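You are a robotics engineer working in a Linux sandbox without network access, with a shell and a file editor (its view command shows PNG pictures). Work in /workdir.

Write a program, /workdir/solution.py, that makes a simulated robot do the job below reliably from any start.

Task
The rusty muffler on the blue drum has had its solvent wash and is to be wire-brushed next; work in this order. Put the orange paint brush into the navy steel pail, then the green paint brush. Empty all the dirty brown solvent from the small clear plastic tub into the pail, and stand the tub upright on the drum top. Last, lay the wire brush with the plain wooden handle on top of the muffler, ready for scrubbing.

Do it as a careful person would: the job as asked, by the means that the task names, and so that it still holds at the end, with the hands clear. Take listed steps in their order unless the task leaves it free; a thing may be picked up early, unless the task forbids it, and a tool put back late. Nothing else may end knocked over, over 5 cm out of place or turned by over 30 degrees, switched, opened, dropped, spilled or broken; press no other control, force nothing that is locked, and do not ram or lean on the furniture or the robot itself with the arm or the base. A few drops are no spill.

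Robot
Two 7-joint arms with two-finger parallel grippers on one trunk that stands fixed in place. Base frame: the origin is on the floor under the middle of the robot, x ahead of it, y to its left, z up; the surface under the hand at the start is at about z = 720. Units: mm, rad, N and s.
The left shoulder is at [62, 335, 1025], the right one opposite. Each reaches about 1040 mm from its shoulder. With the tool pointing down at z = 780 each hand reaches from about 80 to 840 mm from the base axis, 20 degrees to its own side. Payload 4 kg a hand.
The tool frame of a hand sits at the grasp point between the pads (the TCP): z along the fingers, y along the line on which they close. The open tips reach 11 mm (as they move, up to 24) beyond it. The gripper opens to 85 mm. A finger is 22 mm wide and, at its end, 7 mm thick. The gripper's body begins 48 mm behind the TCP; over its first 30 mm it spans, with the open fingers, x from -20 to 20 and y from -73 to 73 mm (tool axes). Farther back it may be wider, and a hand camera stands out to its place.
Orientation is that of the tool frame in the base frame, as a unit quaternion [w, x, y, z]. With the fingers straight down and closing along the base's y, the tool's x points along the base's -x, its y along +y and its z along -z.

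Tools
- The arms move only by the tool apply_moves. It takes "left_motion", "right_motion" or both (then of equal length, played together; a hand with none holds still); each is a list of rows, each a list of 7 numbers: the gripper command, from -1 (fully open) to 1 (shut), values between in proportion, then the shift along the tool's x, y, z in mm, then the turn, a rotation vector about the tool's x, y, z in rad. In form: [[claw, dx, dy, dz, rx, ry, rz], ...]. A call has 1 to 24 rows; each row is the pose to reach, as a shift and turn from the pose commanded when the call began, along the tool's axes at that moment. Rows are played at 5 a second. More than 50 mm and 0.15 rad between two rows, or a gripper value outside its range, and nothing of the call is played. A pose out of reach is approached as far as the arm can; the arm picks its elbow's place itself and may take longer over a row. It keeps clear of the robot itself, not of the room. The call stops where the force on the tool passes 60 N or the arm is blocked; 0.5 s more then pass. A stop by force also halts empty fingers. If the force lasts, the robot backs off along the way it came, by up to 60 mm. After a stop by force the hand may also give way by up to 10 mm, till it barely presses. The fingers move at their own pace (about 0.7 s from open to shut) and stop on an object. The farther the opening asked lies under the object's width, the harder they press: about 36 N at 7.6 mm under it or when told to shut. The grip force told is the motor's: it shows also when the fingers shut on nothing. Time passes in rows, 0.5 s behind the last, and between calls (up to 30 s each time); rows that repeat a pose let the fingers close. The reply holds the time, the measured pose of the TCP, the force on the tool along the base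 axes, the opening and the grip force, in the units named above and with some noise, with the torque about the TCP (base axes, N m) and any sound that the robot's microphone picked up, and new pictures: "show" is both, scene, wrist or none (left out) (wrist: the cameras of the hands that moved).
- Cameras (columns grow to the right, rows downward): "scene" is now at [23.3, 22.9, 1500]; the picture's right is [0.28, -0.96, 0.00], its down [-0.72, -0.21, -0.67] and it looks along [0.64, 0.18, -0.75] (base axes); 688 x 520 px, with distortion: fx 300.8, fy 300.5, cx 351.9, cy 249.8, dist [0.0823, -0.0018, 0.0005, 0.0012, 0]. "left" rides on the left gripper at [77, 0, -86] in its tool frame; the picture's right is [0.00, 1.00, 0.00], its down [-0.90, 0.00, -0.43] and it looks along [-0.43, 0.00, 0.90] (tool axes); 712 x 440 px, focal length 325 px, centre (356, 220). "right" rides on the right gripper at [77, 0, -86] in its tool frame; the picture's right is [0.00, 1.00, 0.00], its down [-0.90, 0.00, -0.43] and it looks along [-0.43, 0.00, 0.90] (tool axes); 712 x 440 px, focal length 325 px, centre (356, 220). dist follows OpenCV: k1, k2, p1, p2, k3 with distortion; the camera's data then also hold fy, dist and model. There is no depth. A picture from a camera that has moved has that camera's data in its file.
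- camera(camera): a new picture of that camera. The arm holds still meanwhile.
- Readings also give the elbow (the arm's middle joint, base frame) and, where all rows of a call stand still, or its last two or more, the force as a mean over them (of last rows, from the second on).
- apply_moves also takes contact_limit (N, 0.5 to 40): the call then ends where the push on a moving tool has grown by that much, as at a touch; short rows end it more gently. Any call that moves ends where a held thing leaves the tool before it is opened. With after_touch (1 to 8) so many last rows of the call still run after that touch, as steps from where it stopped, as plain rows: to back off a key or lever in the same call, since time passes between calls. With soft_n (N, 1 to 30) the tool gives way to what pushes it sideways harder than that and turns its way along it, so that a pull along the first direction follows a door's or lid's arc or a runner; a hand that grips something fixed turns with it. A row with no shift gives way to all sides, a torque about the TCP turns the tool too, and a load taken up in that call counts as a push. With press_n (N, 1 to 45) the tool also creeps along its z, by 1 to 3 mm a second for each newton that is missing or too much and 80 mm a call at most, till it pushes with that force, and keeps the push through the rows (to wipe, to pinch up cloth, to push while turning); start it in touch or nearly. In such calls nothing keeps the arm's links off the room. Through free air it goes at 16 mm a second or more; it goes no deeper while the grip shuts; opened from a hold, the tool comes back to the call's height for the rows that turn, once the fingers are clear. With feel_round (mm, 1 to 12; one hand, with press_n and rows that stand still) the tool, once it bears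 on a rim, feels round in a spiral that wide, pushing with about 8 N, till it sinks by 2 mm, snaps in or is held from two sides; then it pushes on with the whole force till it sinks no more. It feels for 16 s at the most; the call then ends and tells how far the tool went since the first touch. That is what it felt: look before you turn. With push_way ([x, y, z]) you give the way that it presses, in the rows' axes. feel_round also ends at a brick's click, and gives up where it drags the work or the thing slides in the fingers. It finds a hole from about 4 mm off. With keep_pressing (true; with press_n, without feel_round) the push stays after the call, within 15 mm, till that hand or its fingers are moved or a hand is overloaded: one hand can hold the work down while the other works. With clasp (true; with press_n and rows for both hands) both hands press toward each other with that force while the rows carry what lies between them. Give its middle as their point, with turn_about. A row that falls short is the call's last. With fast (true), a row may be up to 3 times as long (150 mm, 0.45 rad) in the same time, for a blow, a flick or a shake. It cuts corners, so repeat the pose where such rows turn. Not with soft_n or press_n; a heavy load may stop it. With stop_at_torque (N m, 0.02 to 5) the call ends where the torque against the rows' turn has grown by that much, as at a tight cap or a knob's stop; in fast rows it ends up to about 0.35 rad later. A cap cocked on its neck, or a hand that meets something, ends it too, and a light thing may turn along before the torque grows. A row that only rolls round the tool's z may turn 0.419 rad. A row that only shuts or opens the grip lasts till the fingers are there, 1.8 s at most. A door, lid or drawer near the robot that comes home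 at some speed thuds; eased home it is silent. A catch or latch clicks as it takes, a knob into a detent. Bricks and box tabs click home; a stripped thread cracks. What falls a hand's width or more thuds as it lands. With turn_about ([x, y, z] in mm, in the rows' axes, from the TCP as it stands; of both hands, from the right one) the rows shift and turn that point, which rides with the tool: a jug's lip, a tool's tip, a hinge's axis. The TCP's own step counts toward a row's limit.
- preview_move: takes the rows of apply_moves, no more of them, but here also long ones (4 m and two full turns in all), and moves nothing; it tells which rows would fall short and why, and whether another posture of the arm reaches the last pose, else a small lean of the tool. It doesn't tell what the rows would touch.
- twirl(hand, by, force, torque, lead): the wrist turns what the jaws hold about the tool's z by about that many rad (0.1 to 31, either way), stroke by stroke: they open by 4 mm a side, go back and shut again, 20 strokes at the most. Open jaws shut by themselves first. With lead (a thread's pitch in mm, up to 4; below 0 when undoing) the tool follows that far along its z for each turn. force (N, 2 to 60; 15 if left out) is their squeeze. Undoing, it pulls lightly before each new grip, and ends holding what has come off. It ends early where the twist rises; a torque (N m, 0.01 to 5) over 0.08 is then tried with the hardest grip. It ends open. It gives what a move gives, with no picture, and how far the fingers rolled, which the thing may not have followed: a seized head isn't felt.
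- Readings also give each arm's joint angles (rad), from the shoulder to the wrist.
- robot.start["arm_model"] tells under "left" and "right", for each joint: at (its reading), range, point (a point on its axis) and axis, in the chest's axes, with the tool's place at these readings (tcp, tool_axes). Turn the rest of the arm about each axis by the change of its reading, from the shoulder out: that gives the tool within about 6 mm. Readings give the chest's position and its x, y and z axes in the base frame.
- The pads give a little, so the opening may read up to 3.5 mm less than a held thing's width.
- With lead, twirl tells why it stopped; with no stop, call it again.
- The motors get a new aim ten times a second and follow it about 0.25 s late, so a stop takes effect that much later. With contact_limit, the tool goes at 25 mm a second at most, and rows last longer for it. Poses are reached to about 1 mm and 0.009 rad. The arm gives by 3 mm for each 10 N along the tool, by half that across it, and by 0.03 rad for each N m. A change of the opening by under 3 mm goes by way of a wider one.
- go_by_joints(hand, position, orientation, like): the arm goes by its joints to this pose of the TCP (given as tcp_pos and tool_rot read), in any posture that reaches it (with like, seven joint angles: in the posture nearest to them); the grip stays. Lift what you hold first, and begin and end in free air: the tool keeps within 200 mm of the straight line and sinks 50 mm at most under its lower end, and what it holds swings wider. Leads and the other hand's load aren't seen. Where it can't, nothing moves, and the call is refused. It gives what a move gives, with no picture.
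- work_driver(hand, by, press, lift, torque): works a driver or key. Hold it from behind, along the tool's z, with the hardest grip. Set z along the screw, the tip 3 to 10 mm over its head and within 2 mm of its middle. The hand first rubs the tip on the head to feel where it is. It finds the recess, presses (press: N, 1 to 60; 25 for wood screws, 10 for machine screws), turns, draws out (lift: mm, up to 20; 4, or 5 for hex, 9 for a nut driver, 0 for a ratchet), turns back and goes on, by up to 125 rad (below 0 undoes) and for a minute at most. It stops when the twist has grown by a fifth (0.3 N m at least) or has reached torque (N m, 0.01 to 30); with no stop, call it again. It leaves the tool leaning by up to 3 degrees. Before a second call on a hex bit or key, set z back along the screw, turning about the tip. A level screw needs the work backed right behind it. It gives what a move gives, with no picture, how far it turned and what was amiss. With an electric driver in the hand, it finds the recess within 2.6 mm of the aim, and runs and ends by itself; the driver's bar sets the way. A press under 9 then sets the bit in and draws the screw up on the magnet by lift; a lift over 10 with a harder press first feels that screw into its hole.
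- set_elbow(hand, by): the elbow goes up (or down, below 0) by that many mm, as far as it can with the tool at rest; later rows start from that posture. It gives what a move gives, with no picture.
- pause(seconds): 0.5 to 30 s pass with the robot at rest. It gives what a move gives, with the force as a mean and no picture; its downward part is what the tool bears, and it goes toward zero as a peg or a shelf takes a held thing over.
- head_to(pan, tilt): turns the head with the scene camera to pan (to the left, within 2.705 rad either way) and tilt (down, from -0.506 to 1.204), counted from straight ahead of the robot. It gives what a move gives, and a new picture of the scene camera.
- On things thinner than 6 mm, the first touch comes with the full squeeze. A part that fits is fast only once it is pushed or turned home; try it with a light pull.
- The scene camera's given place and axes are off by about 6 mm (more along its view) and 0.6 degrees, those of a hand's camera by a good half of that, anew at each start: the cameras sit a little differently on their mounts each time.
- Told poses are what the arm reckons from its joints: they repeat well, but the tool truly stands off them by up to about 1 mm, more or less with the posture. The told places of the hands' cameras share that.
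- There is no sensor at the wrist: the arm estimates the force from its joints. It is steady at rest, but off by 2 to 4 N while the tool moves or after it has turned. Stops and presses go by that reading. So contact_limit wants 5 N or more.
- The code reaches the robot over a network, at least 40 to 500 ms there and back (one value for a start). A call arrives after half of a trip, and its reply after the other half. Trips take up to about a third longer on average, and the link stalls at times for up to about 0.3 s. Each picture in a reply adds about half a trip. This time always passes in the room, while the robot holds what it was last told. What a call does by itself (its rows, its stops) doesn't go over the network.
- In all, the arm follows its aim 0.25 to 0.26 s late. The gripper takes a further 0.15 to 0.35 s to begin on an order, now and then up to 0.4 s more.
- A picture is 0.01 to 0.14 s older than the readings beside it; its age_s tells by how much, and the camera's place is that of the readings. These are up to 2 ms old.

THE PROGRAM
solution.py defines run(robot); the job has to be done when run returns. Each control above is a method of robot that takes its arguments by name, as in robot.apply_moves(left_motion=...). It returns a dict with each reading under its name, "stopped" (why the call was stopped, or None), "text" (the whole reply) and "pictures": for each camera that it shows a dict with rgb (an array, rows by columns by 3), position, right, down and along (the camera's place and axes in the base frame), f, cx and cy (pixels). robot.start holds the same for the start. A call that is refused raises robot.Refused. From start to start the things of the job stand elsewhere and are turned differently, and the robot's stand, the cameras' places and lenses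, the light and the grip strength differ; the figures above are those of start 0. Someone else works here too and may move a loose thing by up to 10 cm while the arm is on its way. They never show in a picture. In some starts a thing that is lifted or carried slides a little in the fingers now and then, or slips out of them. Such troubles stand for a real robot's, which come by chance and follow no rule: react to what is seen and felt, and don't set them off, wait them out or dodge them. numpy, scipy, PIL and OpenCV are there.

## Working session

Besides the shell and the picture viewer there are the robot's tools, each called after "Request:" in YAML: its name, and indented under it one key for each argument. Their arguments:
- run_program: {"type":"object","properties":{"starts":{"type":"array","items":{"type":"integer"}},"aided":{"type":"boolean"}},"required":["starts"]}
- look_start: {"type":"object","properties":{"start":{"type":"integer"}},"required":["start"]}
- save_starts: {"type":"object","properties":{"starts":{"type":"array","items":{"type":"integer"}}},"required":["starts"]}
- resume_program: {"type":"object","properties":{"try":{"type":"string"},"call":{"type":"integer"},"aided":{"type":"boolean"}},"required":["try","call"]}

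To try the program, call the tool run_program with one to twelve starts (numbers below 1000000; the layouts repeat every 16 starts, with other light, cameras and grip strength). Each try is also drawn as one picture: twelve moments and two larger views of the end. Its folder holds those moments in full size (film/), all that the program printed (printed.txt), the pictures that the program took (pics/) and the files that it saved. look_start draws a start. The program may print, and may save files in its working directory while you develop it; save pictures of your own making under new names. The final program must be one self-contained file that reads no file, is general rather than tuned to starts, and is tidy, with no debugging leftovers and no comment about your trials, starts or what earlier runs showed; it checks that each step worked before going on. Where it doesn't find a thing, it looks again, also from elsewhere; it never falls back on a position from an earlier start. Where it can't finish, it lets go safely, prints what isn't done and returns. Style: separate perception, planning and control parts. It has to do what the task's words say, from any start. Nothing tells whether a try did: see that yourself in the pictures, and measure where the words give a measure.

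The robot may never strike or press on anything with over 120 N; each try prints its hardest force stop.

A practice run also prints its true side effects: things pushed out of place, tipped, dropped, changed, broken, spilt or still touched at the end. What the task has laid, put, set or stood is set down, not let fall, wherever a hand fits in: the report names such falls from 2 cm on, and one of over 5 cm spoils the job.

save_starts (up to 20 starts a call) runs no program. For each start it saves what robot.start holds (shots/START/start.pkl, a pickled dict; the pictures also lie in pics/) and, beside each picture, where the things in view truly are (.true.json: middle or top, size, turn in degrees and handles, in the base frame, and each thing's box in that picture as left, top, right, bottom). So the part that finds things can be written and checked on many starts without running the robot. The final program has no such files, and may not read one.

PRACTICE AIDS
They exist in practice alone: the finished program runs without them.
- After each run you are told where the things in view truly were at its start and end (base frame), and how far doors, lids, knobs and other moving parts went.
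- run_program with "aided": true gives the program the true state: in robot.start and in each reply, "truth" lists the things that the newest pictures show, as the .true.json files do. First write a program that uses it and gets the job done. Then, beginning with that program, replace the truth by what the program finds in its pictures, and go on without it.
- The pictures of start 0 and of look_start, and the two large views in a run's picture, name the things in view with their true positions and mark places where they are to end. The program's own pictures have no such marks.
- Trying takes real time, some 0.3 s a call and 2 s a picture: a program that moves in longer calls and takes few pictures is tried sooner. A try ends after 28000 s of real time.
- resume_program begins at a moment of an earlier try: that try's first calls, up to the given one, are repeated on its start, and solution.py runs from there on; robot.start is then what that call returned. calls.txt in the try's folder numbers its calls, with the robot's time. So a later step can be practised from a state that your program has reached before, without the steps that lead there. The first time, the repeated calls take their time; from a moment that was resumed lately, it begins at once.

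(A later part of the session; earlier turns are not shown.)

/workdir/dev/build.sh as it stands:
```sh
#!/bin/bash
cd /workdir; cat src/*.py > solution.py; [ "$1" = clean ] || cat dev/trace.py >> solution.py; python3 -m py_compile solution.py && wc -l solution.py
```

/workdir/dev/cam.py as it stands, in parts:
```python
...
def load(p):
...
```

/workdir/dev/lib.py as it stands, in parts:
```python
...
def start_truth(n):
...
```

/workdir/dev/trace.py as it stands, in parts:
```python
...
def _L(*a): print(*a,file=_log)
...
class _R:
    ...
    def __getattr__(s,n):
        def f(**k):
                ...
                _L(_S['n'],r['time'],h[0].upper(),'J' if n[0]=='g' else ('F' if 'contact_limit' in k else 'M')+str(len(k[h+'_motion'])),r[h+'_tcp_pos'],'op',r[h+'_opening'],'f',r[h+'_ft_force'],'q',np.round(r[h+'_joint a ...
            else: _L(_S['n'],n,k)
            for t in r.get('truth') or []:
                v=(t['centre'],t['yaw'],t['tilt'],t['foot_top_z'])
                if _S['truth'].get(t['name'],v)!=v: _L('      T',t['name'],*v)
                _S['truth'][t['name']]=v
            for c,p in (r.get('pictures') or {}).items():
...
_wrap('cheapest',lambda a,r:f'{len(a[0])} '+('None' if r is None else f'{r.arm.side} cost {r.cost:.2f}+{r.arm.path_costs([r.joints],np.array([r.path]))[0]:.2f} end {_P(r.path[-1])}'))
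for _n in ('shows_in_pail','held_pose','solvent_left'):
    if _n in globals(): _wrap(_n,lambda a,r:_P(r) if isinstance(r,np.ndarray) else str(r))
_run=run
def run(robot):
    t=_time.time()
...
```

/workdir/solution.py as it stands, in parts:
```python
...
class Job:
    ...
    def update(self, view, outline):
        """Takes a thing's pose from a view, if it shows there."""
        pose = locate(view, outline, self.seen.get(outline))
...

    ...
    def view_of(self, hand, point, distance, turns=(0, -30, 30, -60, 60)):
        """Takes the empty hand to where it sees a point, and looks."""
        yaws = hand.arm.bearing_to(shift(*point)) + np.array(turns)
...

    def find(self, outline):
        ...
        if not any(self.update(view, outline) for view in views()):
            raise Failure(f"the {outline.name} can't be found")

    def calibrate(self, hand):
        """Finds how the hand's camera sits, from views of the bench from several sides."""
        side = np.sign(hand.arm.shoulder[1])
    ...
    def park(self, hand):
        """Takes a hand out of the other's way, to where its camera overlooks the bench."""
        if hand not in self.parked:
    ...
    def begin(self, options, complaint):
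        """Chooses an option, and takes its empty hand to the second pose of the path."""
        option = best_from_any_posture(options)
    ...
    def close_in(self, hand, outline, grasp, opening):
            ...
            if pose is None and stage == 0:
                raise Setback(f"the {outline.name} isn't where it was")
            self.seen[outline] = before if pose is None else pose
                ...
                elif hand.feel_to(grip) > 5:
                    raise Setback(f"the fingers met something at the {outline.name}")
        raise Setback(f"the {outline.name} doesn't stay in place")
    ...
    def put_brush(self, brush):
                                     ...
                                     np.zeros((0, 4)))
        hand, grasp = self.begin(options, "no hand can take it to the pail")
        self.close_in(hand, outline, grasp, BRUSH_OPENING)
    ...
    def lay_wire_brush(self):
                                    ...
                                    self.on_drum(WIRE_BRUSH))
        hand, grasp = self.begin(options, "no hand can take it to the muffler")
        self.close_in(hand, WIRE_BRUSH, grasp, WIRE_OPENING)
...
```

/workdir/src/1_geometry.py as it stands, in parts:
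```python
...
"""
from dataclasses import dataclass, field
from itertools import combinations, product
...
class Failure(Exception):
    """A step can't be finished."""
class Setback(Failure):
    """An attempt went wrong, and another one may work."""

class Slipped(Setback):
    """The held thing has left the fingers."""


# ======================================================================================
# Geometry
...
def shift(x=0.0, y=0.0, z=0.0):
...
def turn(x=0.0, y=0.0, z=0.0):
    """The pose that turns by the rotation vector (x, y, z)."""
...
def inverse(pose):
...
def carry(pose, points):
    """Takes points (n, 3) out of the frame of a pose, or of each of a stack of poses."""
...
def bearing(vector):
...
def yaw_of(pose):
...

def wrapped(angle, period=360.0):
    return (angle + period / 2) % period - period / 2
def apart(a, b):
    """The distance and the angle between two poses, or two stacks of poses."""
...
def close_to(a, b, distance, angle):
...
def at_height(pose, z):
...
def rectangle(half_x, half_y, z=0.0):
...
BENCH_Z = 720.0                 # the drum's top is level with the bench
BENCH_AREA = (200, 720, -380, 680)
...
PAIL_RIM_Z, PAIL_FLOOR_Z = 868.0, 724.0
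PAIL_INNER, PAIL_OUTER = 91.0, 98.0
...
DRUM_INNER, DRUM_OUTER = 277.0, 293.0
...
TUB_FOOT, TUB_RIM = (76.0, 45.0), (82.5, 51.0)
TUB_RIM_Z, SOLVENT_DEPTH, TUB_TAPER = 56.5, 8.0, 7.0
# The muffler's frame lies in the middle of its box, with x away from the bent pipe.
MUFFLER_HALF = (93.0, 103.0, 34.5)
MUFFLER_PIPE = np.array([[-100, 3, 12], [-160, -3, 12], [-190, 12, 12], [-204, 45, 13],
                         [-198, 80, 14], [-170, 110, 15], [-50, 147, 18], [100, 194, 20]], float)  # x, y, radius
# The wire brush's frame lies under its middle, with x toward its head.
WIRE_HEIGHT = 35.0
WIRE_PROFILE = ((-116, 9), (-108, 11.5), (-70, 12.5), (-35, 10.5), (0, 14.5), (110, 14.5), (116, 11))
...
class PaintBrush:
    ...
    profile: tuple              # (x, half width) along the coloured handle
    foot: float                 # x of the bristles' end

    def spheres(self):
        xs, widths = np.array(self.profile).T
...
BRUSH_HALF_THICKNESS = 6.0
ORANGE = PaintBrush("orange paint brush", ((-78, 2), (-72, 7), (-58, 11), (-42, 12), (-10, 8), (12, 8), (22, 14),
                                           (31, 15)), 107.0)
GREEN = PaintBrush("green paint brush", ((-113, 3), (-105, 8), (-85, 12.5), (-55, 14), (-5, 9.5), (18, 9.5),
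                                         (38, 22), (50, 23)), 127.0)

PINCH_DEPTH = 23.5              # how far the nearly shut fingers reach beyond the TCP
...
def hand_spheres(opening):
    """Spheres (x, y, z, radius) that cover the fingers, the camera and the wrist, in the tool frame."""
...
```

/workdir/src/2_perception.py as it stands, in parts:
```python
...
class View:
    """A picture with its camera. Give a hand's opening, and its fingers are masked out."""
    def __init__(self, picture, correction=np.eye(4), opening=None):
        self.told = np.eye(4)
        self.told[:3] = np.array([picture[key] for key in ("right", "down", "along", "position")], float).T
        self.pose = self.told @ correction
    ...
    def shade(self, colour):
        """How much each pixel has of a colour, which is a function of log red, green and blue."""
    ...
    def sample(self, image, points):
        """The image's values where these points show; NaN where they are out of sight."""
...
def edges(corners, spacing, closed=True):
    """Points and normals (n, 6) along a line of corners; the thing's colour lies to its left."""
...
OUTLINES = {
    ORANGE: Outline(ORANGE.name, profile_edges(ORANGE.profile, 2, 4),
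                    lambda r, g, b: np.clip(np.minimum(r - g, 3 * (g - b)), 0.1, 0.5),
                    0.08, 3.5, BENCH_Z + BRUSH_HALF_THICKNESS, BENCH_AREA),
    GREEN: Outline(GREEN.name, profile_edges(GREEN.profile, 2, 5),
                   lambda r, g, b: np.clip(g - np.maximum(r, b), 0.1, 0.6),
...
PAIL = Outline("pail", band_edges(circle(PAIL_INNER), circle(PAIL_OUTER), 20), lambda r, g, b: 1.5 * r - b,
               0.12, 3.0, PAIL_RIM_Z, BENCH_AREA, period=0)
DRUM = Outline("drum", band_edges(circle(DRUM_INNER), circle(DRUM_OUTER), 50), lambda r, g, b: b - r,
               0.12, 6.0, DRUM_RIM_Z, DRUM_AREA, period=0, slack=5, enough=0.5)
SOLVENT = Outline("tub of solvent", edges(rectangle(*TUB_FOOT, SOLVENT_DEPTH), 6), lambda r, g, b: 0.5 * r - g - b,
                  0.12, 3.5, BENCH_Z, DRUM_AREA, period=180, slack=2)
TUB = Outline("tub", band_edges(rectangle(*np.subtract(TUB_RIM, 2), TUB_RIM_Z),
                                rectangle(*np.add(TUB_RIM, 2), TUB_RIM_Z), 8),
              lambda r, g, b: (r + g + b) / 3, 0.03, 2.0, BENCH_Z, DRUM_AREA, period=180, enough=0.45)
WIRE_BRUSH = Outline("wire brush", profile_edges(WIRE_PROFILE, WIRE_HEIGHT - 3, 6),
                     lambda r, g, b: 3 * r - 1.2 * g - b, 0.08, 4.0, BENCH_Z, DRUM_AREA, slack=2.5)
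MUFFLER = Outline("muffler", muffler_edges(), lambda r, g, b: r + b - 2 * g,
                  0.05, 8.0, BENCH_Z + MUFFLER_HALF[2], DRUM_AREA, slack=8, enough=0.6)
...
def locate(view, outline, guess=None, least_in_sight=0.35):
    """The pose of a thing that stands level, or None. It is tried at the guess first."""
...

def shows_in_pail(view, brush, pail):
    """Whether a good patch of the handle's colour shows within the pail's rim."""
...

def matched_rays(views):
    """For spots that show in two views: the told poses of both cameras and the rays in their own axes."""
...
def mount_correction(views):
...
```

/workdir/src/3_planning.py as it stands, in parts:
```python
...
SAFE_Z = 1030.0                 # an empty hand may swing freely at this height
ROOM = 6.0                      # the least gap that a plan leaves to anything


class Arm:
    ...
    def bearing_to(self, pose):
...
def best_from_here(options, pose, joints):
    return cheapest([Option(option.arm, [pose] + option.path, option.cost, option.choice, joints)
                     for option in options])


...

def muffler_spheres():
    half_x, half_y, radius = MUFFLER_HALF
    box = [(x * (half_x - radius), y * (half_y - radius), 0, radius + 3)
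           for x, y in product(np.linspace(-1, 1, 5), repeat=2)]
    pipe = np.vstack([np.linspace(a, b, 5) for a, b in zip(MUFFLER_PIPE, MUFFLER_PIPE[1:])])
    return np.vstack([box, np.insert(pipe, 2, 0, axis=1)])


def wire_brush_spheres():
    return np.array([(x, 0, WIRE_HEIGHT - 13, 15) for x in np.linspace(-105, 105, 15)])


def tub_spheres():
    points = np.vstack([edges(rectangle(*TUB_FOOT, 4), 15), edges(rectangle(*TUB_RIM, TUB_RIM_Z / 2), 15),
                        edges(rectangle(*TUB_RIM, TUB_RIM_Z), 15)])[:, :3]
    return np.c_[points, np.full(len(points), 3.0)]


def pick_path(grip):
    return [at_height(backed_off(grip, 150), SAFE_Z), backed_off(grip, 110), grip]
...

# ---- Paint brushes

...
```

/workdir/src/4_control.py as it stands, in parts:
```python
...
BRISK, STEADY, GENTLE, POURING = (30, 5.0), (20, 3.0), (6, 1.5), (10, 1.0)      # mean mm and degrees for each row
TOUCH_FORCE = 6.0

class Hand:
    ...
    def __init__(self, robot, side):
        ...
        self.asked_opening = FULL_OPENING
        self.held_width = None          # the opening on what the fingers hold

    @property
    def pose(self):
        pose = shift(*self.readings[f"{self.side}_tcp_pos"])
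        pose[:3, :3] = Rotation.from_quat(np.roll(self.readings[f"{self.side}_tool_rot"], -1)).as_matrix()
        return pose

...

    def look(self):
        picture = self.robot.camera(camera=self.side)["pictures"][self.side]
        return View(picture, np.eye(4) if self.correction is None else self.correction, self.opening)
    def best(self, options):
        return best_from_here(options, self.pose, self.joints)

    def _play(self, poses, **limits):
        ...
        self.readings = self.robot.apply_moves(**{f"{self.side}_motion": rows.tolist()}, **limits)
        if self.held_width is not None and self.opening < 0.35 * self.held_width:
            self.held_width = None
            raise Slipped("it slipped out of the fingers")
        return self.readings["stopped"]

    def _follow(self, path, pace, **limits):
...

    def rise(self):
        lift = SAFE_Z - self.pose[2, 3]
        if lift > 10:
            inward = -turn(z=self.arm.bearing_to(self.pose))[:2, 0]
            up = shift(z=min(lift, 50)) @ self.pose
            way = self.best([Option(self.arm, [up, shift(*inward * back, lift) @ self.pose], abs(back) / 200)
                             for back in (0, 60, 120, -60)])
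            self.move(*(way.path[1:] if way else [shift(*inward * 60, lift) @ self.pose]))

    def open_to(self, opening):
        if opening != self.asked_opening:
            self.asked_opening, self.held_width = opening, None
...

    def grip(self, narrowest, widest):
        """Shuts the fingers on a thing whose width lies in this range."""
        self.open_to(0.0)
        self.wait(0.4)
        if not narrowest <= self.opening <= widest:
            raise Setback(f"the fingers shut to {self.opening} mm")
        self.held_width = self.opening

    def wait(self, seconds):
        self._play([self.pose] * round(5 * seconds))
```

View /tmp/a.png

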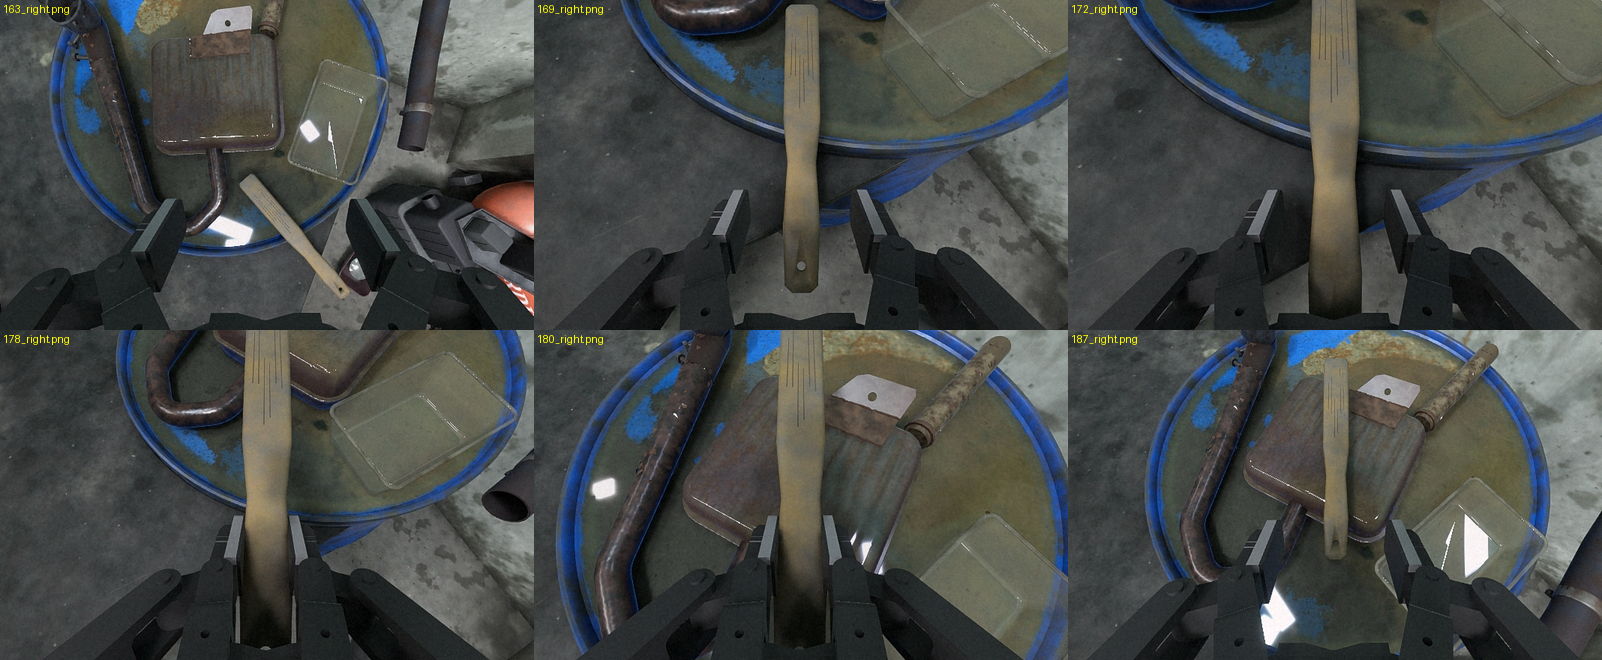

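```bash
cd /workdir; python3 - <<'E'
import re
p='src/3_planning.py'; s=open(p).read()
i=s.index('# ---- Paint brushes')
s=s[:i]+'''def delivery(arm, lead, target, finish, cost=0.0):
    """The option to take a held thing along the lead and then through poses given in a target's frame."""
    return Option(arm, lead + [target @ pose for pose in finish], cost, finish)


# ---- Paint brushes

BRUSH_OPENING, BRUSH_RELEASE = 46.0, 34.0
BRUSH_CARRY_Z = PAIL_RIM_Z + 70
BRUSH_ENTRY_SLOPE = 48.0


def brush_grasp(along, lean):
    """Pinches the handle with the fingertips just off the bench and the camera toward the handle's end."""
    corner_drop = 11 * abs(np.sin(np.radians(lean)))
    return shift(along, 0, 1 + corner_drop - BRUSH_HALF_THICKNESS) @ pointing(180, -lean) @ shift(z=-PINCH_DEPTH)


def brush_descent(brush):
    """A brush's poses in the pail's frame: steeply down, bristles first, then flatter till it spans the pail.

    Lying so, it has no room to slide when it is let go.
    """
    depth, reach = PAIL_RIM_Z - PAIL_FLOOR_Z, PAIL_INNER - 5
    rest_slope = np.degrees(min(np.arccos(2 * reach / brush.length), np.arctan2(depth + 4, 2 * reach)))
    stages = [(reach - 20, lift, BRUSH_ENTRY_SLOPE) for lift in (depth + 35, 90, 25)] + [(reach, 1, rest_slope)]
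    return [shift(x, 0, lift - depth) @ turn(y=slope) @ shift(-brush.foot, 0, BRUSH_HALF_THICKNESS)
            for x, lift, slope in stages]


def brush_finishes(brush, grasp, inside):
    """Ways (cost, tool's poses) down into the pail that keep clear of its wall and of the spheres inside."""
    finishes = []
    for heading in range(0, 360, 15):
        poses = [turn(z=heading) @ pose for pose in brush_descent(brush)]
        hand = np.vstack([placed(pose @ grasp, hand_spheres(BRUSH_RELEASE)) for pose in poses])
        both = np.vstack([hand, *(placed(pose, brush.spheres()) for pose in poses)])
        gaps = gap_to_wall(hand, np.eye(4), PAIL_INNER, PAIL_OUTER), gap_between(both, inside)
        if min(gaps) > -5:
            finishes.append((2 * sum(map(crowding, gaps)), [pose @ grasp for pose in poses]))
    return finishes


def brush_carry_options(arm, pose, grasp, pail, finishes):
    """Paths from where a brush lies or is held, over the rim and down into the pail."""
    options = []
    start = np.r_[pose[:2, 3], max(pose[2, 3], BRUSH_CARRY_Z)]
    for cost, finish in finishes:
        above = pail @ finish[0] @ inverse(grasp)
        short_way = wrapped(yaw_of(above) - yaw_of(pose))
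        for swing in (short_way, short_way - np.copysign(360, short_way)):
            if abs(swing) < 250:
                lead = [shift(*start + share * (above[:3, 3] - start)) @ turn(z=yaw_of(pose) + share * swing)
                        @ turn(y=np.interp(share ** 2, (0, 1), (slope_of(pose), slope_of(above)))) @ grasp
                        for share in (0, 0.25, 0.5, 0.75)]
                options.append(delivery(arm, lead, pail, finish, cost))
    return options


def brush_pick_options(arms, brush, pose, pail, drum, inside, around):
    grasps = []
    for along, lean in product((0, brush.belly), (15, 25, 7, -3)):
        grasp = brush_grasp(along, lean)
        hand = np.vstack([placed(step, hand_spheres(BRUSH_OPENING)) for step in pick_path(pose @ grasp)[1:]])
        gap = min(gap_to_wall(hand, pail, PAIL_INNER, PAIL_OUTER), gap_to_wall(hand, drum, DRUM_INNER, DRUM_OUTER),
                  gap_between(hand, around))
        finishes = brush_finishes(brush, grasp, inside)
        if gap > -8 and finishes:
            grasps.append((2 * crowding(gap) + abs(lean - 15) / 25 + abs(along) / 60, grasp, finishes))
    grasps.sort(key=lambda item: item[0] + min(cost for cost, _ in item[2]))
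    return [Option(arm, pick_path(pose @ grasp) + way.path, cost + way.cost, grasp)
            for (cost, grasp, finishes), arm in product(grasps[:4], arms)
            for way in brush_carry_options(arm, pose, grasp, pail, finishes)]


# ---- The tub

TUB_OPENING = 32.0
TILTS = (0, 15, 30, 42, 54, 66, 78, 90, 105)
TILT_BEFORE_FLOW = TILTS.index(30)


@dataclass
class TubHold:
    grasp: np.ndarray
    corner: np.ndarray          # the frame of the corner to pour over, with x along the held wall
    away: int                   # the sign of the turn about z that leads away from the held wall


def tub_holds():
    """Ways (cost, hold) to pinch a wall, with the hand leaning back along that wall."""
    bite = 11.5
    for quarter, side, pitch, along in product(range(4), (-1, 1), (45, 35, 52), (-5, -25)):
        half_x, half_y = TUB_RIM[::-1] if quarter % 2 else TUB_RIM
        frame = turn(z=90 * quarter)
        wall = shift(along, side * half_y, TUB_RIM_Z) @ turn(x=-side * TUB_TAPER)
        corner = shift(half_x - 2, -side * (half_y - 2), TUB_RIM_Z)
        yield (quarter % 2 + abs(pitch - 45) / 20 + abs(along) / 50,
               TubHold(frame @ wall @ shift(z=-bite) @ pointing(0, pitch), frame @ corner, -side))


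def pour_finish(hold, skew, heading, top):
    """The tool's poses for each tilt, with the lip over the origin and all of the tub above the top.

    The skew is the angle between the held wall and the way that the tub tips. The fingers keep their heading.
    """
    lip = hold.corner @ turn(z=hold.away * skew)
    tool = inverse(lip) @ hold.grasp
    corners = carry(inverse(lip), np.vstack([rectangle(*TUB_FOOT), rectangle(*TUB_RIM, TUB_RIM_Z)]))
    poses = []
    for tilt in TILTS:
        lowest = carry(turn(y=tilt), corners)[:, 2].min()
        height = top + np.interp(tilt, (0, 40), (30, 12)) - lowest
        poses.append(shift(z=height) @ turn(z=heading - bearing((turn(y=tilt) @ tool)[:, 2]))
                     @ shift(x=-12) @ turn(y=tilt) @ tool)
    return poses


def pour_options(arm, hold, pail, top):
    """Paths that empty the tub over the pail's middle, or a little short of it if that is far off."""
    toward = arm.bearing_to(pail)
    options = []
    for (skew, short), aside in product(((45, 0), (55, 15), (65, 25), (72, 38)), (0, -15, 15, -30)):
        aim = shift(*-short * turn(z=toward)[:2, 0])
        finish = [aim @ pose for pose in pour_finish(hold, skew, toward + aside, top - PAIL_RIM_Z)]
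        options.append(delivery(arm, [], pail, finish, (short / 25) ** 2))
    return options


def tub_lift_path(grip, top):
    """Straight off the drum, then back toward the robot and up over everything."""
    return [shift(z=35) @ grip, shift(z=35) @ backed_off(grip, top - BENCH_Z)]


def tub_grip_options(arms, tub, top, around):
    options = []
    for (cost, hold), arm in product(tub_holds(), arms):
        grip = tub @ hold.grasp
        gap = gap_between(placed(grip, hand_spheres(TUB_OPENING)), around)
        if gap > -5 and abs(wrapped(bearing(grip[:, 2]) - arm.bearing_to(grip))) < 70:
            options.append(Option(arm, pick_path(grip) + tub_lift_path(grip, top), cost + 2 * crowding(gap, 30), hold))
    return options


def tub_stand_options(arm, origin, grasp, drum, around, top):
    """Paths down to the freest places on the drum near where the tub stood."""
    options = []
    for x, y in product((0, -8, 8, -20, 20, -40, 40, -70, 70, -100, 100), repeat=2):
        stand = shift(x, y) @ origin
        foot = carry(stand, rectangle(*TUB_FOOT)) - drum[:3, 3]
        spheres = np.vstack([placed(stand, TUB_SPHERES), placed(stand @ grasp, hand_spheres(TUB_OPENING))])
        gap = min(DRUM_INNER - np.linalg.norm(foot[:, :2], axis=1).max(), gap_between(spheres, around))
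        if gap > -8:
            options.append(Option(arm, tub_lift_path(stand @ grasp, top)[::-1] + [stand @ grasp],
                                  4 * crowding(gap, 16) + np.hypot(x, y) / 20, stand))
    return sorted(options, key=lambda option: option.cost)[:20]


def followed_by(options, sequels):
    """Each option joined with each of the options that a function gives for it."""
    return [Option(first.arm, first.path + second.path, first.cost + second.cost, first.choice)
            for first in options for second in sequels(first)]


# ---- The wire brush

WIRE_OPENING = 56.0


def wire_lay_options(arm, tool, grasp, muffler):
    """Paths that lay the brush bristles down on the muffler's box, with its weight over the middle."""
    brush = tool @ inverse(grasp)
    lift = max(0, muffler[2, 3] + MUFFLER_TOP + 45 - brush[2, 3])
    options = []
    for swing in range(-120, 121, 10):
        rest = shift(z=MUFFLER_TOP) @ turn(z=yaw_of(brush) + swing - yaw_of(muffler)) @ shift(x=-WIRE_BALANCE)
        options.append(delivery(arm, [shift(z=lift) @ tool], muffler, [shift(z=45) @ rest @ grasp, rest @ grasp]))
    return options


def wire_grip_options(arms, brush, drum, around):
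    options = []
    for arm, along, yaw, pitch in product(arms, (-60, -80, -30, 10), (0, 180), (45, 52, 35, 20)):
        grasp = shift(along, 0, WIRE_HEIGHT - 7) @ pointing(yaw, pitch) @ shift(z=-9)
        hand = placed(brush @ grasp, hand_spheres(WIRE_OPENING))
        gap = min(gap_between(hand, around), gap_to_wall(hand, drum, DRUM_INNER, DRUM_OUTER))
        if gap > -3:
            options.append(Option(arm, pick_path(brush @ grasp),
                                  2 * crowding(gap, 8) + abs(pitch - 45) / 25 + abs(along + 30) / 100, grasp))
    return options


'''
s=s.replace('''def muffler_spheres():
    half_x, half_y, radius = MUFFLER_HALF
    box = [(x * (half_x - radius), y * (half_y - radius), 0, radius + 3)
           for x, y in product(np.linspace(-1, 1, 5), repeat=2)]
    pipe = np.vstack([np.linspace(a, b, 5) for a, b in zip(MUFFLER_PIPE, MUFFLER_PIPE[1:])])
    return np.vstack([box, np.insert(pipe, 2, 0, axis=1)])


def wire_brush_spheres():
    return np.array([(x, 0, WIRE_HEIGHT - 13, 15) for x in np.linspace(-105, 105, 15)])


def tub_spheres():
    points = np.vstack([edges(rectangle(*TUB_FOOT, 4), 15), edges(rectangle(*TUB_RIM, TUB_RIM_Z / 2), 15),
                        edges(rectangle(*TUB_RIM, TUB_RIM_Z), 15)])[:, :3]
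    return np.c_[points, np.full(len(points), 3.0)]
''','''def muffler_spheres():
    half_x, half_y, radius = MUFFLER_HALF
    box = [(x * (half_x - radius), y * (half_y - radius), 0, radius + 3)
           for x, y in product(np.linspace(-1, 1, 5), repeat=2)]
    pipe = np.vstack([np.linspace(a, b, 5) for a, b in zip(MUFFLER_PIPE, MUFFLER_PIPE[1:])])
    return np.vstack([box, np.insert(pipe, 2, 0, axis=1)])


def tub_spheres():
    points = np.vstack([edges(rectangle(*TUB_FOOT, 4), 15), edges(rectangle(*TUB_RIM, TUB_RIM_Z / 2), 15),
                        edges(rectangle(*TUB_RIM, TUB_RIM_Z), 15)])[:, :3]
    return np.c_[points, np.full(len(points), 3.0)]


TUB_SPHERES = tub_spheres()
SHAPES = {MUFFLER: muffler_spheres(), TUB: TUB_SPHERES,
          WIRE_BRUSH: np.array([(x, 0, WIRE_HEIGHT - 13, 15) for x in np.linspace(-105, 105, 15)]),
          **{outline: brush.spheres() for brush, outline in OUTLINES.items()}}
''').replace('''ROOM = 6.0                      # the least gap that a plan leaves to anything
''','')
open(p,'w').write(s)

p='src/1_geometry.py'; s=open(p).read()
s=s.replace('''def wrapped(''','''def slope_of(pose):
    """How steeply the x axis points down."""
    return np.degrees(np.arctan2(-pose[2, 0], np.hypot(*pose[:2, 0])))


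def wrapped(''')
s=s.replace('''    foot: float                 # x of the bristles' end

''','''    belly: float                # x of the handle's thickest part
    foot: float                 # x of the bristles' end

    @property
    def length(self):
        return self.foot - self.profile[0][0]

''').replace('(31, 15)), 107.0)','(31, 15)), -42.0, 109.0)').replace('(50, 23)), 127.0)','(50, 23)), -55.0, 128.0)')
s=s.replace('''MUFFLER_HALF = (93.0, 103.0, 34.5)
''','''MUFFLER_HALF, MUFFLER_TOP = (93.0, 103.0, 34.5), 29.0
''').replace('WIRE_HEIGHT = 35.0','WIRE_HEIGHT, WIRE_BALANCE = 35.0, 33.0')
open(p,'w').write(s)

p='src/2_perception.py'; s=open(p).read()
i=s.index('def shows_in_pail');j=s.index('def matched_rays')
s=s[:i]+'''def heading_in_pail(view, brush, pail):
    """Which way the bristles of a brush in the pail point, or None if its handle doesn't show in there."""
    cell = 2.0
    grid = np.array(list(product(np.arange(-PAIL_INNER, PAIL_INNER, cell), repeat=2)))
    grid = grid[np.linalg.norm(grid, axis=1) < PAIL_INNER]
    shades = view.sample(view.shade(OUTLINES[brush].colour), carry(pail, np.insert(grid, 2, -40, axis=1)))
    handle = grid[np.nan_to_num(shades) > 0.3]
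    return bearing(-handle.mean(0)) if len(handle) * cell ** 2 > 250 else None


'''+s[j:]
s=s.replace('0.12, 3.0, PAIL_RIM_Z, BENCH_AREA, period=0)','0.12, 3.0, PAIL_RIM_Z, BENCH_AREA, period=0, enough=0.55)')
open(p,'w').write(s)

p='src/4_control.py'; s=open(p).read()
s=s.replace('''        self.held_width = None          # the opening on what the fingers hold
''','''        self.held_width = None          # the opening on what the fingers hold
        self.free_opening = FULL_OPENING        # the opening before the last grip
        self.trail = []                 # the poses since then
''')
s=s.replace('''        if self.held_width is not None and self.opening < 0.35 * self.held_width:
            self.held_width = None
            raise Slipped("it slipped out of the fingers")
        return self.readings["stopped"]
''','''        stopped = self.readings["stopped"]
        self.trail += poses[:np.add(*apart(np.array(poses), self.pose)).argmin() + 1]
        if self.holding and (self.opening < 0.35 * self.held_width or "left the tool" in (stopped or "")):
            self.held_width = None
            raise Setback("it slipped out of the fingers")
        return stopped
''')
s=s.replace('''    def look(self):''','''    @property
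    def holding(self):
        return self.held_width is not None

    def look(self):''')
s=s.replace('''        return best_from_here(options, self.pose, self.joints)
''','''        way = best_from_here(options, self.pose, self.joints)
        if way is None:
            raise Setback(f"the {self.side} arm has no way on from its posture")
        return way
''')
i=s.index('    def rise');j=s.index('    def open_to')
s=s[:i]+'''    def rise(self):
        """Goes up till the fingers are over the pail's rim, and on to the safe height."""
        lift = SAFE_Z - self.pose[2, 3]
        if lift > 10:
            inward = -turn(z=self.arm.bearing_to(self.pose))[:2, 0]
            up = at_height(self.pose, max(self.pose[2, 3], PAIL_RIM_Z + 50))
            options = [Option(self.arm, [up, shift(*inward * back, lift) @ self.pose], abs(back) / 200)
                       for back in (60, 0, 120, -60)]
            self.move(*(best_from_here(options, self.pose, self.joints) or options[0]).path)

'''+s[j:]
i=s.index('    def grip');j=s.index('    def wait')
s=s[:i]+'''    def grip(self, narrowest, widest):
        """Shuts the fingers on a thing whose width lies in this range."""
        self.free_opening = self.asked_opening
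        self.open_to(0.0)
        self.wait(0.4)
        if not narrowest <= self.opening <= widest:
            raise Setback(f"the fingers shut to {self.opening} mm")
        self.held_width, self.trail = self.opening, [self.pose]

    def let_go(self, opening):
        """Opens the fingers a little and draws them off the thing."""
        self.open_to(opening)
        self.move(self.pose @ shift(z=-25), pace=GENTLE)

    def put_back(self):
        """Takes the held thing back the way it came, and sets it down."""
        origin, *way = self.trail
        self.move(*[pose for pose in way[::-1] if not close_to(pose, origin, 25, 10)], shift(z=25) @ origin,
                  pace=STEADY)
        self.feel_to(origin)
        self.let_go(self.free_opening)

'''+s[j:]
open(p,'w').write(s)

p='src/3_planning.py'; s=open(p).read()
s=s.replace('''    return cheapest([Option(option.arm, [pose] + option.path, option.cost, option.choice, joints)
                     for option in options])
''','''    """The best of the options for an arm that stands at this pose, or None."""
    best = cheapest([Option(option.arm, [pose] + option.path, option.cost, option, joints) for option in options])
    return best and best.choice
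''')
open(p,'w').write(s)
p='src/1_geometry.py'; s=open(p).read()
s=s.replace('''class Slipped(Setback):
    """The held thing has left the fingers."""


''','')
open(p,'w').write(s)
E
cat > src/5_job.py <<'E'
# ======================================================================================
# The job
# ======================================================================================

ATTEMPTS = 6


class Job:
    def __init__(self, robot):
        self.robot = robot
        self.hands = {side: Hand(robot, side) for side in ("left", "right")}
        self.arms = [hand.arm for hand in self.hands.values()]
        self.hand = self.hands["left"]  # the one at work
        self.parked = set()
        self.view = None                # the newest overview
        self.seen = {}                  # the newest pose of each outline
        self.doubtful = set()           # the outlines that may have moved since
        self.in_pail = {}               # the spheres of each brush in the pail, in the pail's frame
        self.tub_origin = None
        self.poured = False

    @property
    def other_hand(self):
        return self.hands["left" if self.hand.side == "right" else "right"]

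    # ---- Looking

    def update(self, view, outline, least_in_sight=0.35):
        """Takes a thing's pose from a view, if it shows there."""
        pose = locate(view, outline, self.seen.get(outline), least_in_sight)
        if pose is None and outline in self.seen:
            pose = locate(view, outline)
        if pose is not None:
            self.seen[outline] = pose if outline.period else shift(*pose[:3, 3])
            self.doubtful.discard(outline)
        return pose is not None

    def head_view(self, point):
        sight = np.subtract(point, self.robot.start["pictures"]["scene"]["position"])
        tilt = min(np.arctan2(-sight[2], np.hypot(*sight[:2])), HEAD_TILT_LIMIT)
        reply = self.robot.head_to(pan=float(np.arctan2(sight[1], sight[0])), tilt=float(tilt))
        return View(reply["pictures"]["scene"])

    def view_of(self, hand, point, distance, turns=(0, -30, 30, -60, 60)):
        """Takes the empty hand to where it sees a point, and looks."""
        yaws = hand.arm.bearing_to(shift(*point)) + np.array(turns)
        self.begin(view_options(hand.arm, point, distance, yaws), "there is no view of the place")
        hand.open_to(FULL_OPENING)
        self.view = hand.look()
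        return self.view

    def views_for(self, outline):
        """The newest overview, then views of where a thing was last seen, then views from all over its area."""
        if self.view:
            yield self.view
        x0, x1, y0, y1 = outline.area
        if outline not in self.seen:
            self.update(self.head_view(((x0 + x1) / 2, (y0 + y1) / 2, BENCH_Z)), outline)
        places = [self.seen[outline][:3, 3]] * 2 if outline in self.seen else []
        places += [(x0 + (x1 - x0) * x, y0 + (y1 - y0) * y, outline.z)
                   for x, y in ((0.45, 0.3), (0.45, 0.7), (0.3, 0.5), (0.6, 0.5))]
        for count, place in enumerate(places):
            hand = self.hands["left" if place[1] > 200 else "right"]
            yield self.view_of(hand, place, *((380, (0, -25, 25)) if count % 2 == 0 else (440, (-45, 45, 20))))

    def pose_of(self, outline):
        """A thing's pose. It is looked for if that is unknown or in doubt."""
        if outline in self.doubtful or outline not in self.seen:
            if not any(self.update(view, outline) for view in self.views_for(outline)):
                raise Failure(f"the {outline.name} can't be found")
        return self.seen[outline]

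    def watch(self, outline):
        """Renews a thing's pose with both hands where they are."""
        cameras = self.hand.look, self.other_hand.look, lambda: self.head_view(self.seen[outline][:3, 3])
        if not any(self.update(look(), outline, least_in_sight=0.25) for look in cameras):
            raise Setback(f"the {outline.name} is out of sight")
        return self.seen[outline]

    def around(self, outline):
        """The spheres of the other things that lie about."""
        return np.vstack([np.zeros((0, 4))] + [placed(self.seen[other], spheres) for other, spheres in SHAPES.items()
                                               if other is not outline and other in self.seen])

    def calibrate(self, hand):
        """Finds how the hand's camera sits, from views of the bench from several sides."""
        side = np.sign(hand.arm.shoulder[1])
        point = (540, 110 + 130 * side, BENCH_Z)
        views = []
        for yaw, pitch in ((-125, -8), (-55, 30), (20, 0), (110, 0)):
            pose = viewpoint(point, side * yaw, pitch, 400)
            self.begin([Option(hand.arm, [at_height(pose, SAFE_Z)] * 2)], "there is no view of the bench")
            views.append(hand.look())
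        hand.correction = mount_correction(views)
        for view in views:
            view.pose = view.told if hand.correction is None else view.told @ hand.correction
        return views

    def survey(self):
        self.update(View(self.robot.start["pictures"]["scene"]), DRUM)
        views = [view for hand in self.hands.values() for view in self.calibrate(hand)]
        for outline in (PAIL, *OUTLINES.values()):
            any(self.update(view, outline, least_in_sight=0.6) for view in views[::-1])

    def survey_drum(self):
        self.view_of(self.hands["right"], self.pose_of(DRUM)[:3, 3] + [-40, -85, 0], 420, (0, -15))
        self.update(self.view, DRUM)
        self.doubtful |= {outline for outline in (MUFFLER, WIRE_BRUSH, TUB if self.poured else SOLVENT)
                          if not self.update(self.view, outline)}

    # ---- Moving

    def park(self, hand):
        """Takes a hand out of the other's way, to where its camera overlooks the bench."""
        if hand not in self.parked:
            side = np.sign(hand.arm.shoulder[1])
            pose = shift(400, 80 + 540 * side, 1140) @ pointing(90 * side, -8)
            hand.swing(pose, hand.arm.postures(pose)[0])
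            hand.open_to(FULL_OPENING)
            self.parked.add(hand)

    def begin(self, options, complaint):
        """Chooses an option, and takes its empty hand to the second pose of the path."""
        option = best_from_any_posture(options)
        if option is None:
            raise Setback(complaint)
        self.hand = self.hands[option.arm.side]
        self.park(self.other_hand)
        self.parked.discard(self.hand)
        self.hand.swing(option.path[0], option.joints)
        if not close_to(*option.path[:2], 1, 1):
            self.hand.move(option.path[1])
        return option.choice

    def close_in(self, outline, grasp, opening):
        """Brings the open fingers round a thing, with a fresh look before each stage and after the last."""
        hand = self.hand
        hand.open_to(opening)
        for stage in ("hover", "touch", "trim"):
            pose = locate(hand.look(), outline, self.seen[outline], least_in_sight=0.2)
            if pose is None or not close_to(pose, self.seen[outline], *((40, 15) if stage == "hover" else (12, 8))):
                raise Setback(f"the {outline.name} isn't where it was")
            self.seen[outline] = pose
            if stage == "hover":
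                hand.move(backed_off(pose @ grasp, 45), pace=STEADY)
            elif not close_to(hand.pose, pose @ grasp, 2.5, 2) and hand.feel_to(pose @ grasp) > 5:
                raise Setback(f"the fingers met something at the {outline.name}")

    def bring(self, target, options_for):
        """Takes the held thing over a target, and after it if it has moved. Gives the poses to finish with."""
        for _ in range(ATTEMPTS):
            planned_for = self.seen[target]
            way = self.hand.best(options_for(planned_for))
            self.hand.move(*way.path[:1 - len(way.choice)], pace=STEADY)
            if close_to(self.watch(target), planned_for, 20, 10):
                return way.choice
        raise Setback(f"the {target.name} doesn't stay in place")

    def stand_down(self):
        """Sets down what is held, frees the fingers and takes the hand up. All that was seen is then in doubt."""
        hand = self.hand
        if hand.holding:
            try:
                hand.put_back()
            except Setback:
                if hand.holding:
                    hand.feel_to(at_height(hand.pose, BENCH_Z + PINCH_DEPTH))
        hand.open_to(hand.asked_opening or min(hand.free_opening, hand.opening + 16))
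        hand.rise()
        self.view, self.doubtful = None, set(self.seen) - {DRUM}

    def achieve(self, act, is_done):
        """Tries a step until a look shows that it is done."""
        for _ in range(ATTEMPTS):
            try:
                act()
                reason = "the result doesn't show"
            except Setback as setback:
                reason = setback
                self.stand_down()
            if is_done():
                return
            self.doubtful = set(self.seen) - {DRUM}
            print(f"Trying again: {reason}.")
        raise Failure(reason)

    # ---- The paint brushes

    def inside(self):
        return np.vstack([np.zeros((0, 4)), *self.in_pail.values()])

    def put_brush(self, brush):
        outline = OUTLINES[brush]
        pail, drum = self.pose_of(PAIL), self.pose_of(DRUM)
        options = brush_pick_options(self.arms, brush, self.pose_of(outline), pail, drum, self.inside(),
                                     self.around(outline))
        grasp = self.begin(options, "no hand can take it to the pail")
        hand = self.hand
        self.close_in(outline, grasp, BRUSH_OPENING)
        hand.grip(8, 34)
        grasp = shift(x=(inverse(self.seen[outline]) @ hand.pose)[0, 3] - grasp[0, 3]) @ grasp
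        hand.move(shift(z=40) @ hand.pose, pace=GENTLE)
        finishes = brush_finishes(brush, grasp, self.inside())
        finish = self.bring(PAIL, lambda pail: brush_carry_options(hand.arm, hand.pose @ inverse(grasp), grasp,
                                                                   pail, finishes))
        hand.move(self.seen[PAIL] @ finish[0], pace=GENTLE)
        for pose in finish[1:-1]:
            pail = self.seen[PAIL]
            if hand.feel_to(pail @ pose) > 15:
                raise Setback("it met something on the way into the pail")
            self.update(hand.look(), PAIL, least_in_sight=0.25)
            if not close_to(self.seen[PAIL], pail, 20, 1):
                raise Setback("the pail has moved")
        hand.feel_to(self.seen[PAIL] @ finish[-1])
        hand.let_go(BRUSH_RELEASE)

    def brush_is_in(self, brush):
        self.view_of(self.hand, self.seen[PAIL][:3, 3], 300, range(0, 360, 60))
        self.doubtful.add(PAIL)
        pail = self.pose_of(PAIL)
        heading = heading_in_pail(self.view, brush, pail)
        if heading is not None:
            self.in_pail[brush] = placed(turn(z=heading) @ brush_descent(brush)[-1], brush.spheres())
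            self.seen.pop(OUTLINES[brush], None)
        return heading is not None

    # ---- The tub

    def top(self):
        """The height that the tub has to keep above, over the pail."""
        return PAIL_RIM_Z + self.inside()[:, 2:].sum(1).max(initial=10)

    def tub_stands(self, arm, hold):
        return tub_stand_options(arm, self.tub_origin, hold.grasp, self.seen[DRUM], self.around(TUB), self.top())

    def take_tub(self):
        pail = self.pose_of(PAIL)
        self.survey_drum()
        outline = TUB if self.poured else SOLVENT
        self.pose_of(MUFFLER)
        grips = tub_grip_options(self.arms, self.pose_of(outline), self.top(), self.around(TUB))
        options = followed_by(grips, lambda grip: self.tub_stands(grip.arm, grip.choice) if self.poured
                              else pour_options(grip.arm, grip.choice, pail, self.top()))
        hold = self.begin(options, "no hand can take the tub where it has to go")
        self.close_in(outline, hold.grasp, TUB_OPENING)
        self.hand.grip(1.2, 8)
        if self.tub_origin is None:
            self.tub_origin = self.seen[outline]
        lifted, away = tub_lift_path(self.hand.pose, self.top())
        self.hand.move(lifted, pace=GENTLE)
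        self.hand.move(away, pace=STEADY)
        return hold

    def pour(self, hold):
        hand = self.hand
        finish = self.bring(PAIL, lambda pail: pour_options(hand.arm, hold, pail, self.top()))
        path = [self.seen[PAIL] @ pose for pose in finish]
        hand.move(*path[:TILT_BEFORE_FLOW + 1], pace=STEADY)
        hand.move(*path[TILT_BEFORE_FLOW:-1], pace=POURING)
        hand.move(path[-1], pace=STEADY)
        self.poured = True
        hand.wait(3)
        hand.look()
        hand.move(*path[::-1], pace=STEADY)

    def stand_tub(self, hold):
        hand = self.hand
        hand.move(hand.best(self.tub_stands(hand.arm, hold)).path[0], pace=STEADY)
        hand.look()
        way = hand.best(self.tub_stands(hand.arm, hold))
        hand.move(*way.path[:-1], pace=STEADY)
        self.seen[TUB] = way.choice
        hand.feel_to(shift(z=-10) @ way.path[-1])
        hand.let_go(TUB_OPENING)
        hand.move(backed_off(way.path[-1], 110), pace=STEADY)

    def empty_tub(self):
        hold = self.take_tub()
        if not self.poured:
            self.pour(hold)
        self.stand_tub(hold)

    def tub_is_done(self):
        if not self.poured:
            return False
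        self.survey_drum()
        if self.update(self.view, SOLVENT):
            self.poured = False
        return self.poured and TUB not in self.doubtful

    # ---- The wire brush

    def lay_wire_brush(self):
        muffler = self.pose_of(MUFFLER)
        grips = wire_grip_options(self.arms, self.pose_of(WIRE_BRUSH), self.seen[DRUM], self.around(WIRE_BRUSH))
        options = followed_by(grips, lambda grip: wire_lay_options(grip.arm, grip.path[-1], grip.choice, muffler))
        grasp = self.begin(options, "no hand can take it to the muffler")
        hand = self.hand
        self.close_in(WIRE_BRUSH, grasp, WIRE_OPENING)
        hand.grip(14, 36)
        above, rest = self.bring(MUFFLER, lambda muffler: wire_lay_options(hand.arm, hand.pose, grasp, muffler))
        hand.feel_to(self.seen[MUFFLER] @ shift(z=-10) @ rest)
        hand.let_go(WIRE_OPENING)

    def wire_brush_is_laid(self):
        self.view_of(self.hand, self.seen[MUFFLER][:3, 3], 380)
        self.doubtful.add(MUFFLER)
        top = self.pose_of(MUFFLER) @ shift(z=MUFFLER_TOP)
        brush = locate(self.view, WIRE_BRUSH, top)
        return brush is not None and apart(brush @ shift(x=WIRE_BALANCE), top)[0] < 60


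def run(robot):
    job = Job(robot)
    steps = [(f"put the {brush.name} into the pail", partial(job.put_brush, brush), partial(job.brush_is_in, brush))
             for brush in (ORANGE, GREEN)]
    steps += [("empty the tub into the pail and stand it on the drum", job.empty_tub, job.tub_is_done),
              ("lay the wire brush on the muffler", job.lay_wire_brush, job.wire_brush_is_laid)]
    try:
        job.survey()
        while steps:
            job.achieve(*steps[0][1:])
            steps.pop(0)
        print("Done.")
    except (Failure, robot.Refused) as failure:
        print(f"Stopped: {failure}. Not done: {'; '.join(step[0] for step in steps)}.")
    with suppress(Failure, robot.Refused):
        job.stand_down()
E
sed -i 's/^from dataclasses import dataclass, field/from contextlib import suppress\nfrom dataclasses import dataclass, field\nfrom functools import partial/' src/1_geometry.py
sed -i 's/^TOUCH_FORCE = 6.0/TOUCH_FORCE = 6.0\nHEAD_TILT_LIMIT = 1.2/' src/4_control.py
python3 - <<'E'
p='/workdir/dev/trace.py'; s=open(p).read()
s=s.replace("""                if _S['truth'].get(t['name'],v)!=v: _L('      T',t['name'],*v)
""","""                if 'bolt' in t['name']: continue
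                if _S['truth'].get(t['name'],v)!=v:
                    ex=''
                    for h in('left','right'):
                        d=np.array(t['centre'])-s.last[h+'_tcp_pos']
                        if np.linalg.norm(d)<110: ex='  in hand '+str(Rotation.from_quat(np.roll(s.last[h+'_tool_rot'],-1)).inv().apply(d).round().astype(int).tolist())
                    _L('      T',t['name'],*v,ex)
""").replace("'shows_in_pail'","'heading_in_pail'")
s=s.replace("""            else: _L(_S['n'],n,k)
""","""                if 'contact_limit' in k and not r['stopped']:
                    o=[l for l in r['text'].split('\\n') if not l.startswith(('left_','right_','time','chest','head'))]
                    if o: _L('      text',o)
            else: _L(_S['n'],n,k)
""")
s=s.replace("_run=run\n","""_si=Setback.__init__
def _si2(s,*a): _L('   !! SETBACK',*a); _si(s,*a)
Setback.__init__=_si2
_run=run
""")
open(p,'w').write(s)
E
cat > dev/t7.py <<'E'
from lib import *
st=pickle.load(open('/workdir/shots/0/start.pkl','rb'));arms=[Arm(st,s) for s in('left','right')]
def show(n,ops):
    t=time.time();r=best_from_any_posture(ops)
    if r is None: print('  ',n,len(ops),'NONE');return
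    print('  ',n,len(ops),r.arm.side,f'{r.cost:.2f}+{r.arm.path_costs([r.joints],np.array([r.path]))[0]:.2f}',r.joints,r.path[min(2,len(r.path)-1)][:3,3],round(slope_of(r.path[min(2,len(r.path)-1)])),round(yaw_of(r.path[-1])),f'{time.time()-t:.1f}s');return r
def around(tr,*os): return np.vstack([placed(tr[o],SHAPES[o]) for o in os])
E_=np.zeros((0,4))
if __name__=='__main__':
  for n,dp in ((0,(0,0)),(2,(0,0)),(3,(0,0)),(3,(40,90)),(11,(0,0)),(11,(-60,-60))):
    tr=start_truth(n);print(n,dp);tr[PAIL]=shift(*dp)@tr[PAIL]
    t=time.time();ops=brush_pick_options(arms,ORANGE,tr[OUTLINES[ORANGE]],tr[PAIL],tr[DRUM],E_,around(tr,OUTLINES[GREEN]));print(time.time()-t)
    r=show('or',ops)
    ins=placed(inverse(tr[PAIL])@r.path[-1]@inverse(r.choice),ORANGE.spheres())
    show('gr',brush_pick_options(arms,GREEN,tr[OUTLINES[GREEN]],tr[PAIL],tr[DRUM],ins,E_))
    g=tub_grip_options(arms,tr[TUB],905,around(tr,MUFFLER,WIRE_BRUSH))
    show('tub',followed_by(g,lambda o:pour_options(o.arm,o.choice,tr[PAIL],905)))
    g=wire_grip_options(arms,tr[WIRE_BRUSH],tr[DRUM],around(tr,MUFFLER,TUB))
    show('wire',followed_by(g,lambda o:wire_lay_options(o.arm,o.path[-1],o.choice,tr[MUFFLER])))
E
dev/build.sh; python3 dev/t7.py
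```

```text
1367 solution.py
0 (0, 0)
0.09844255447387695
   or 264 left 0.80+0.28 [ 0.5  0.6 -0.1  1.  -0.1  1.4 -2.1] [550.    2.4 745.7] 7 120 0.6s
   gr 96 left 2.44+0.42 [ 0.3  0.5 -0.4  1.3 -0.1  1.3 -1.6] [421.1 -15.2 746.5] 15 -120 0.3s
   tub 480 right 0.61+0.66 [-0.2  0.9 -1.   1.2  1.3  0.8 -1. ] [ 921.9 -164.7  765.1] -45 164 0.9s
   wire 1550 right 0.00+0.09 [-0.2  0.6 -0.   1.3 -0.9  1.1  1.6] [ 739.9 -142.1  754.4] -45 42 1.2s
2 (0, 0)
0.1022799015045166
   or 264 right 0.80+0.21 [ 0.2  0.5 -0.3  1.3 -0.   1.4 -1.7] [ 511.8 -127.6  745.7] 7 105 0.4s
   gr 88 left 2.05+0.75 [ 0.8  0.2 -0.   1.7 -0.1  1.  -2.5] [338.1 -76.1 746.5] 15 -150 0.3s
   tub 512 right 0.25+0.40 [-0.3  0.7 -0.8  1.4  1.1  0.6 -1. ] [ 871.9 -214.7  765.1] -45 -174 0.8s
   wire 1550 right 0.00+0.08 [-0.2  0.6  0.   1.5 -0.9  1.1  1.8] [ 689.9 -192.1  754.4] -45 52 1.2s
3 (0, 0)
0.09744572639465332
   or 264 left 0.80+0.28 [ 0.3  0.5 -0.2  1.3 -0.   1.3 -2.1] [500.   52.4 745.7] 7 120 0.5s
   gr 96 left 2.50+0.51 [ 0.3  0.4 -0.2  1.4 -0.3  1.4 -1.2] [359.7   0.9 746.9] 25 -135 0.3s
   tub 512 right 1.01+0.42 [-0.1  0.7 -0.8  1.5  1.5  0.6 -1.5] [ 871.9 -114.7  765.1] -51 166 0.9s
   wire 1550 right 0.00+0.10 [-0.1  0.5 -0.   1.5 -0.9  0.9  1.6] [689.9 -92.1 754.4] -45 52 1.1s
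3 (40, 90)
0.09647107124328613
   or 264 left 0.80+0.14 [ 0.3  0.5 -0.2  1.3 -0.   1.3 -2.1] [500.   52.4 745.7] 7 120 0.5s
   gr 96 left 2.55+0.61 [-0.2  0.9 -1.5  1.4  0.5  1.5 -1.9] [359.7   0.9 746.9] 25 15 0.3s
   tub 512 right 1.60+1.02 [ 0.1  0.6 -0.4  1.4  0.9  0.5 -1. ] [ 851.9 -115.   765.1] -45 145 0.9s
   wire 1550 right 0.00+0.10 [-0.1  0.5 -0.   1.5 -0.9  0.9  1.6] [689.9 -92.1 754.4] -45 52 1.1s
11 (0, 0)
0.09804463386535645
   or 264 right 0.80+0.15 [ 0.7  0.7 -0.   0.9  0.1  1.6  0.9] [500.    2.4 745.7] 7 135 0.7s
   gr 88 left 2.10+0.80 [ 0.3  0.3 -1.1  1.7  0.6  1.1  2. ] [338.7 -31.7 746.5] 15 -120 0.3s
   tub 512 right 0.10+1.10 [ 0.2  0.6  0.   1.4  0.2  0.4 -0.4] [ 871.9 -163.7  765.1] -45 -177 0.8s
   wire 1600 right 0.00+0.09 [-0.2  0.5 -0.   1.5 -0.9  1.   1.7] [ 689.9 -142.1  754.4] -45 52 1.2s
11 (-60, -60)
0.09728741645812988
   or 264 right 0.80+0.18 [ 0.7  0.7 -0.   0.9  0.1  1.6  0.9] [500.    2.4 745.7] 7 150 0.6s
   gr 44 left 5.12+0.44 [ 0.3  0.5 -1.   1.6  0.5  1.3  2.1] [341.7 -32.8 745.7] 7 -135 0.2s
   tub 512 right 0.45+2.41 [ 0.4  0.6  0.2  1.6  0.   0.1 -0.4] [ 871.9 -163.7  765.1] -51 -173 0.8s
   wire 1600 right 0.00+0.09 [-0.2  0.5 -0.   1.5 -0.9  1.   1.7] [ 689.9 -142.1  754.4] -45 52 1.1s
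```

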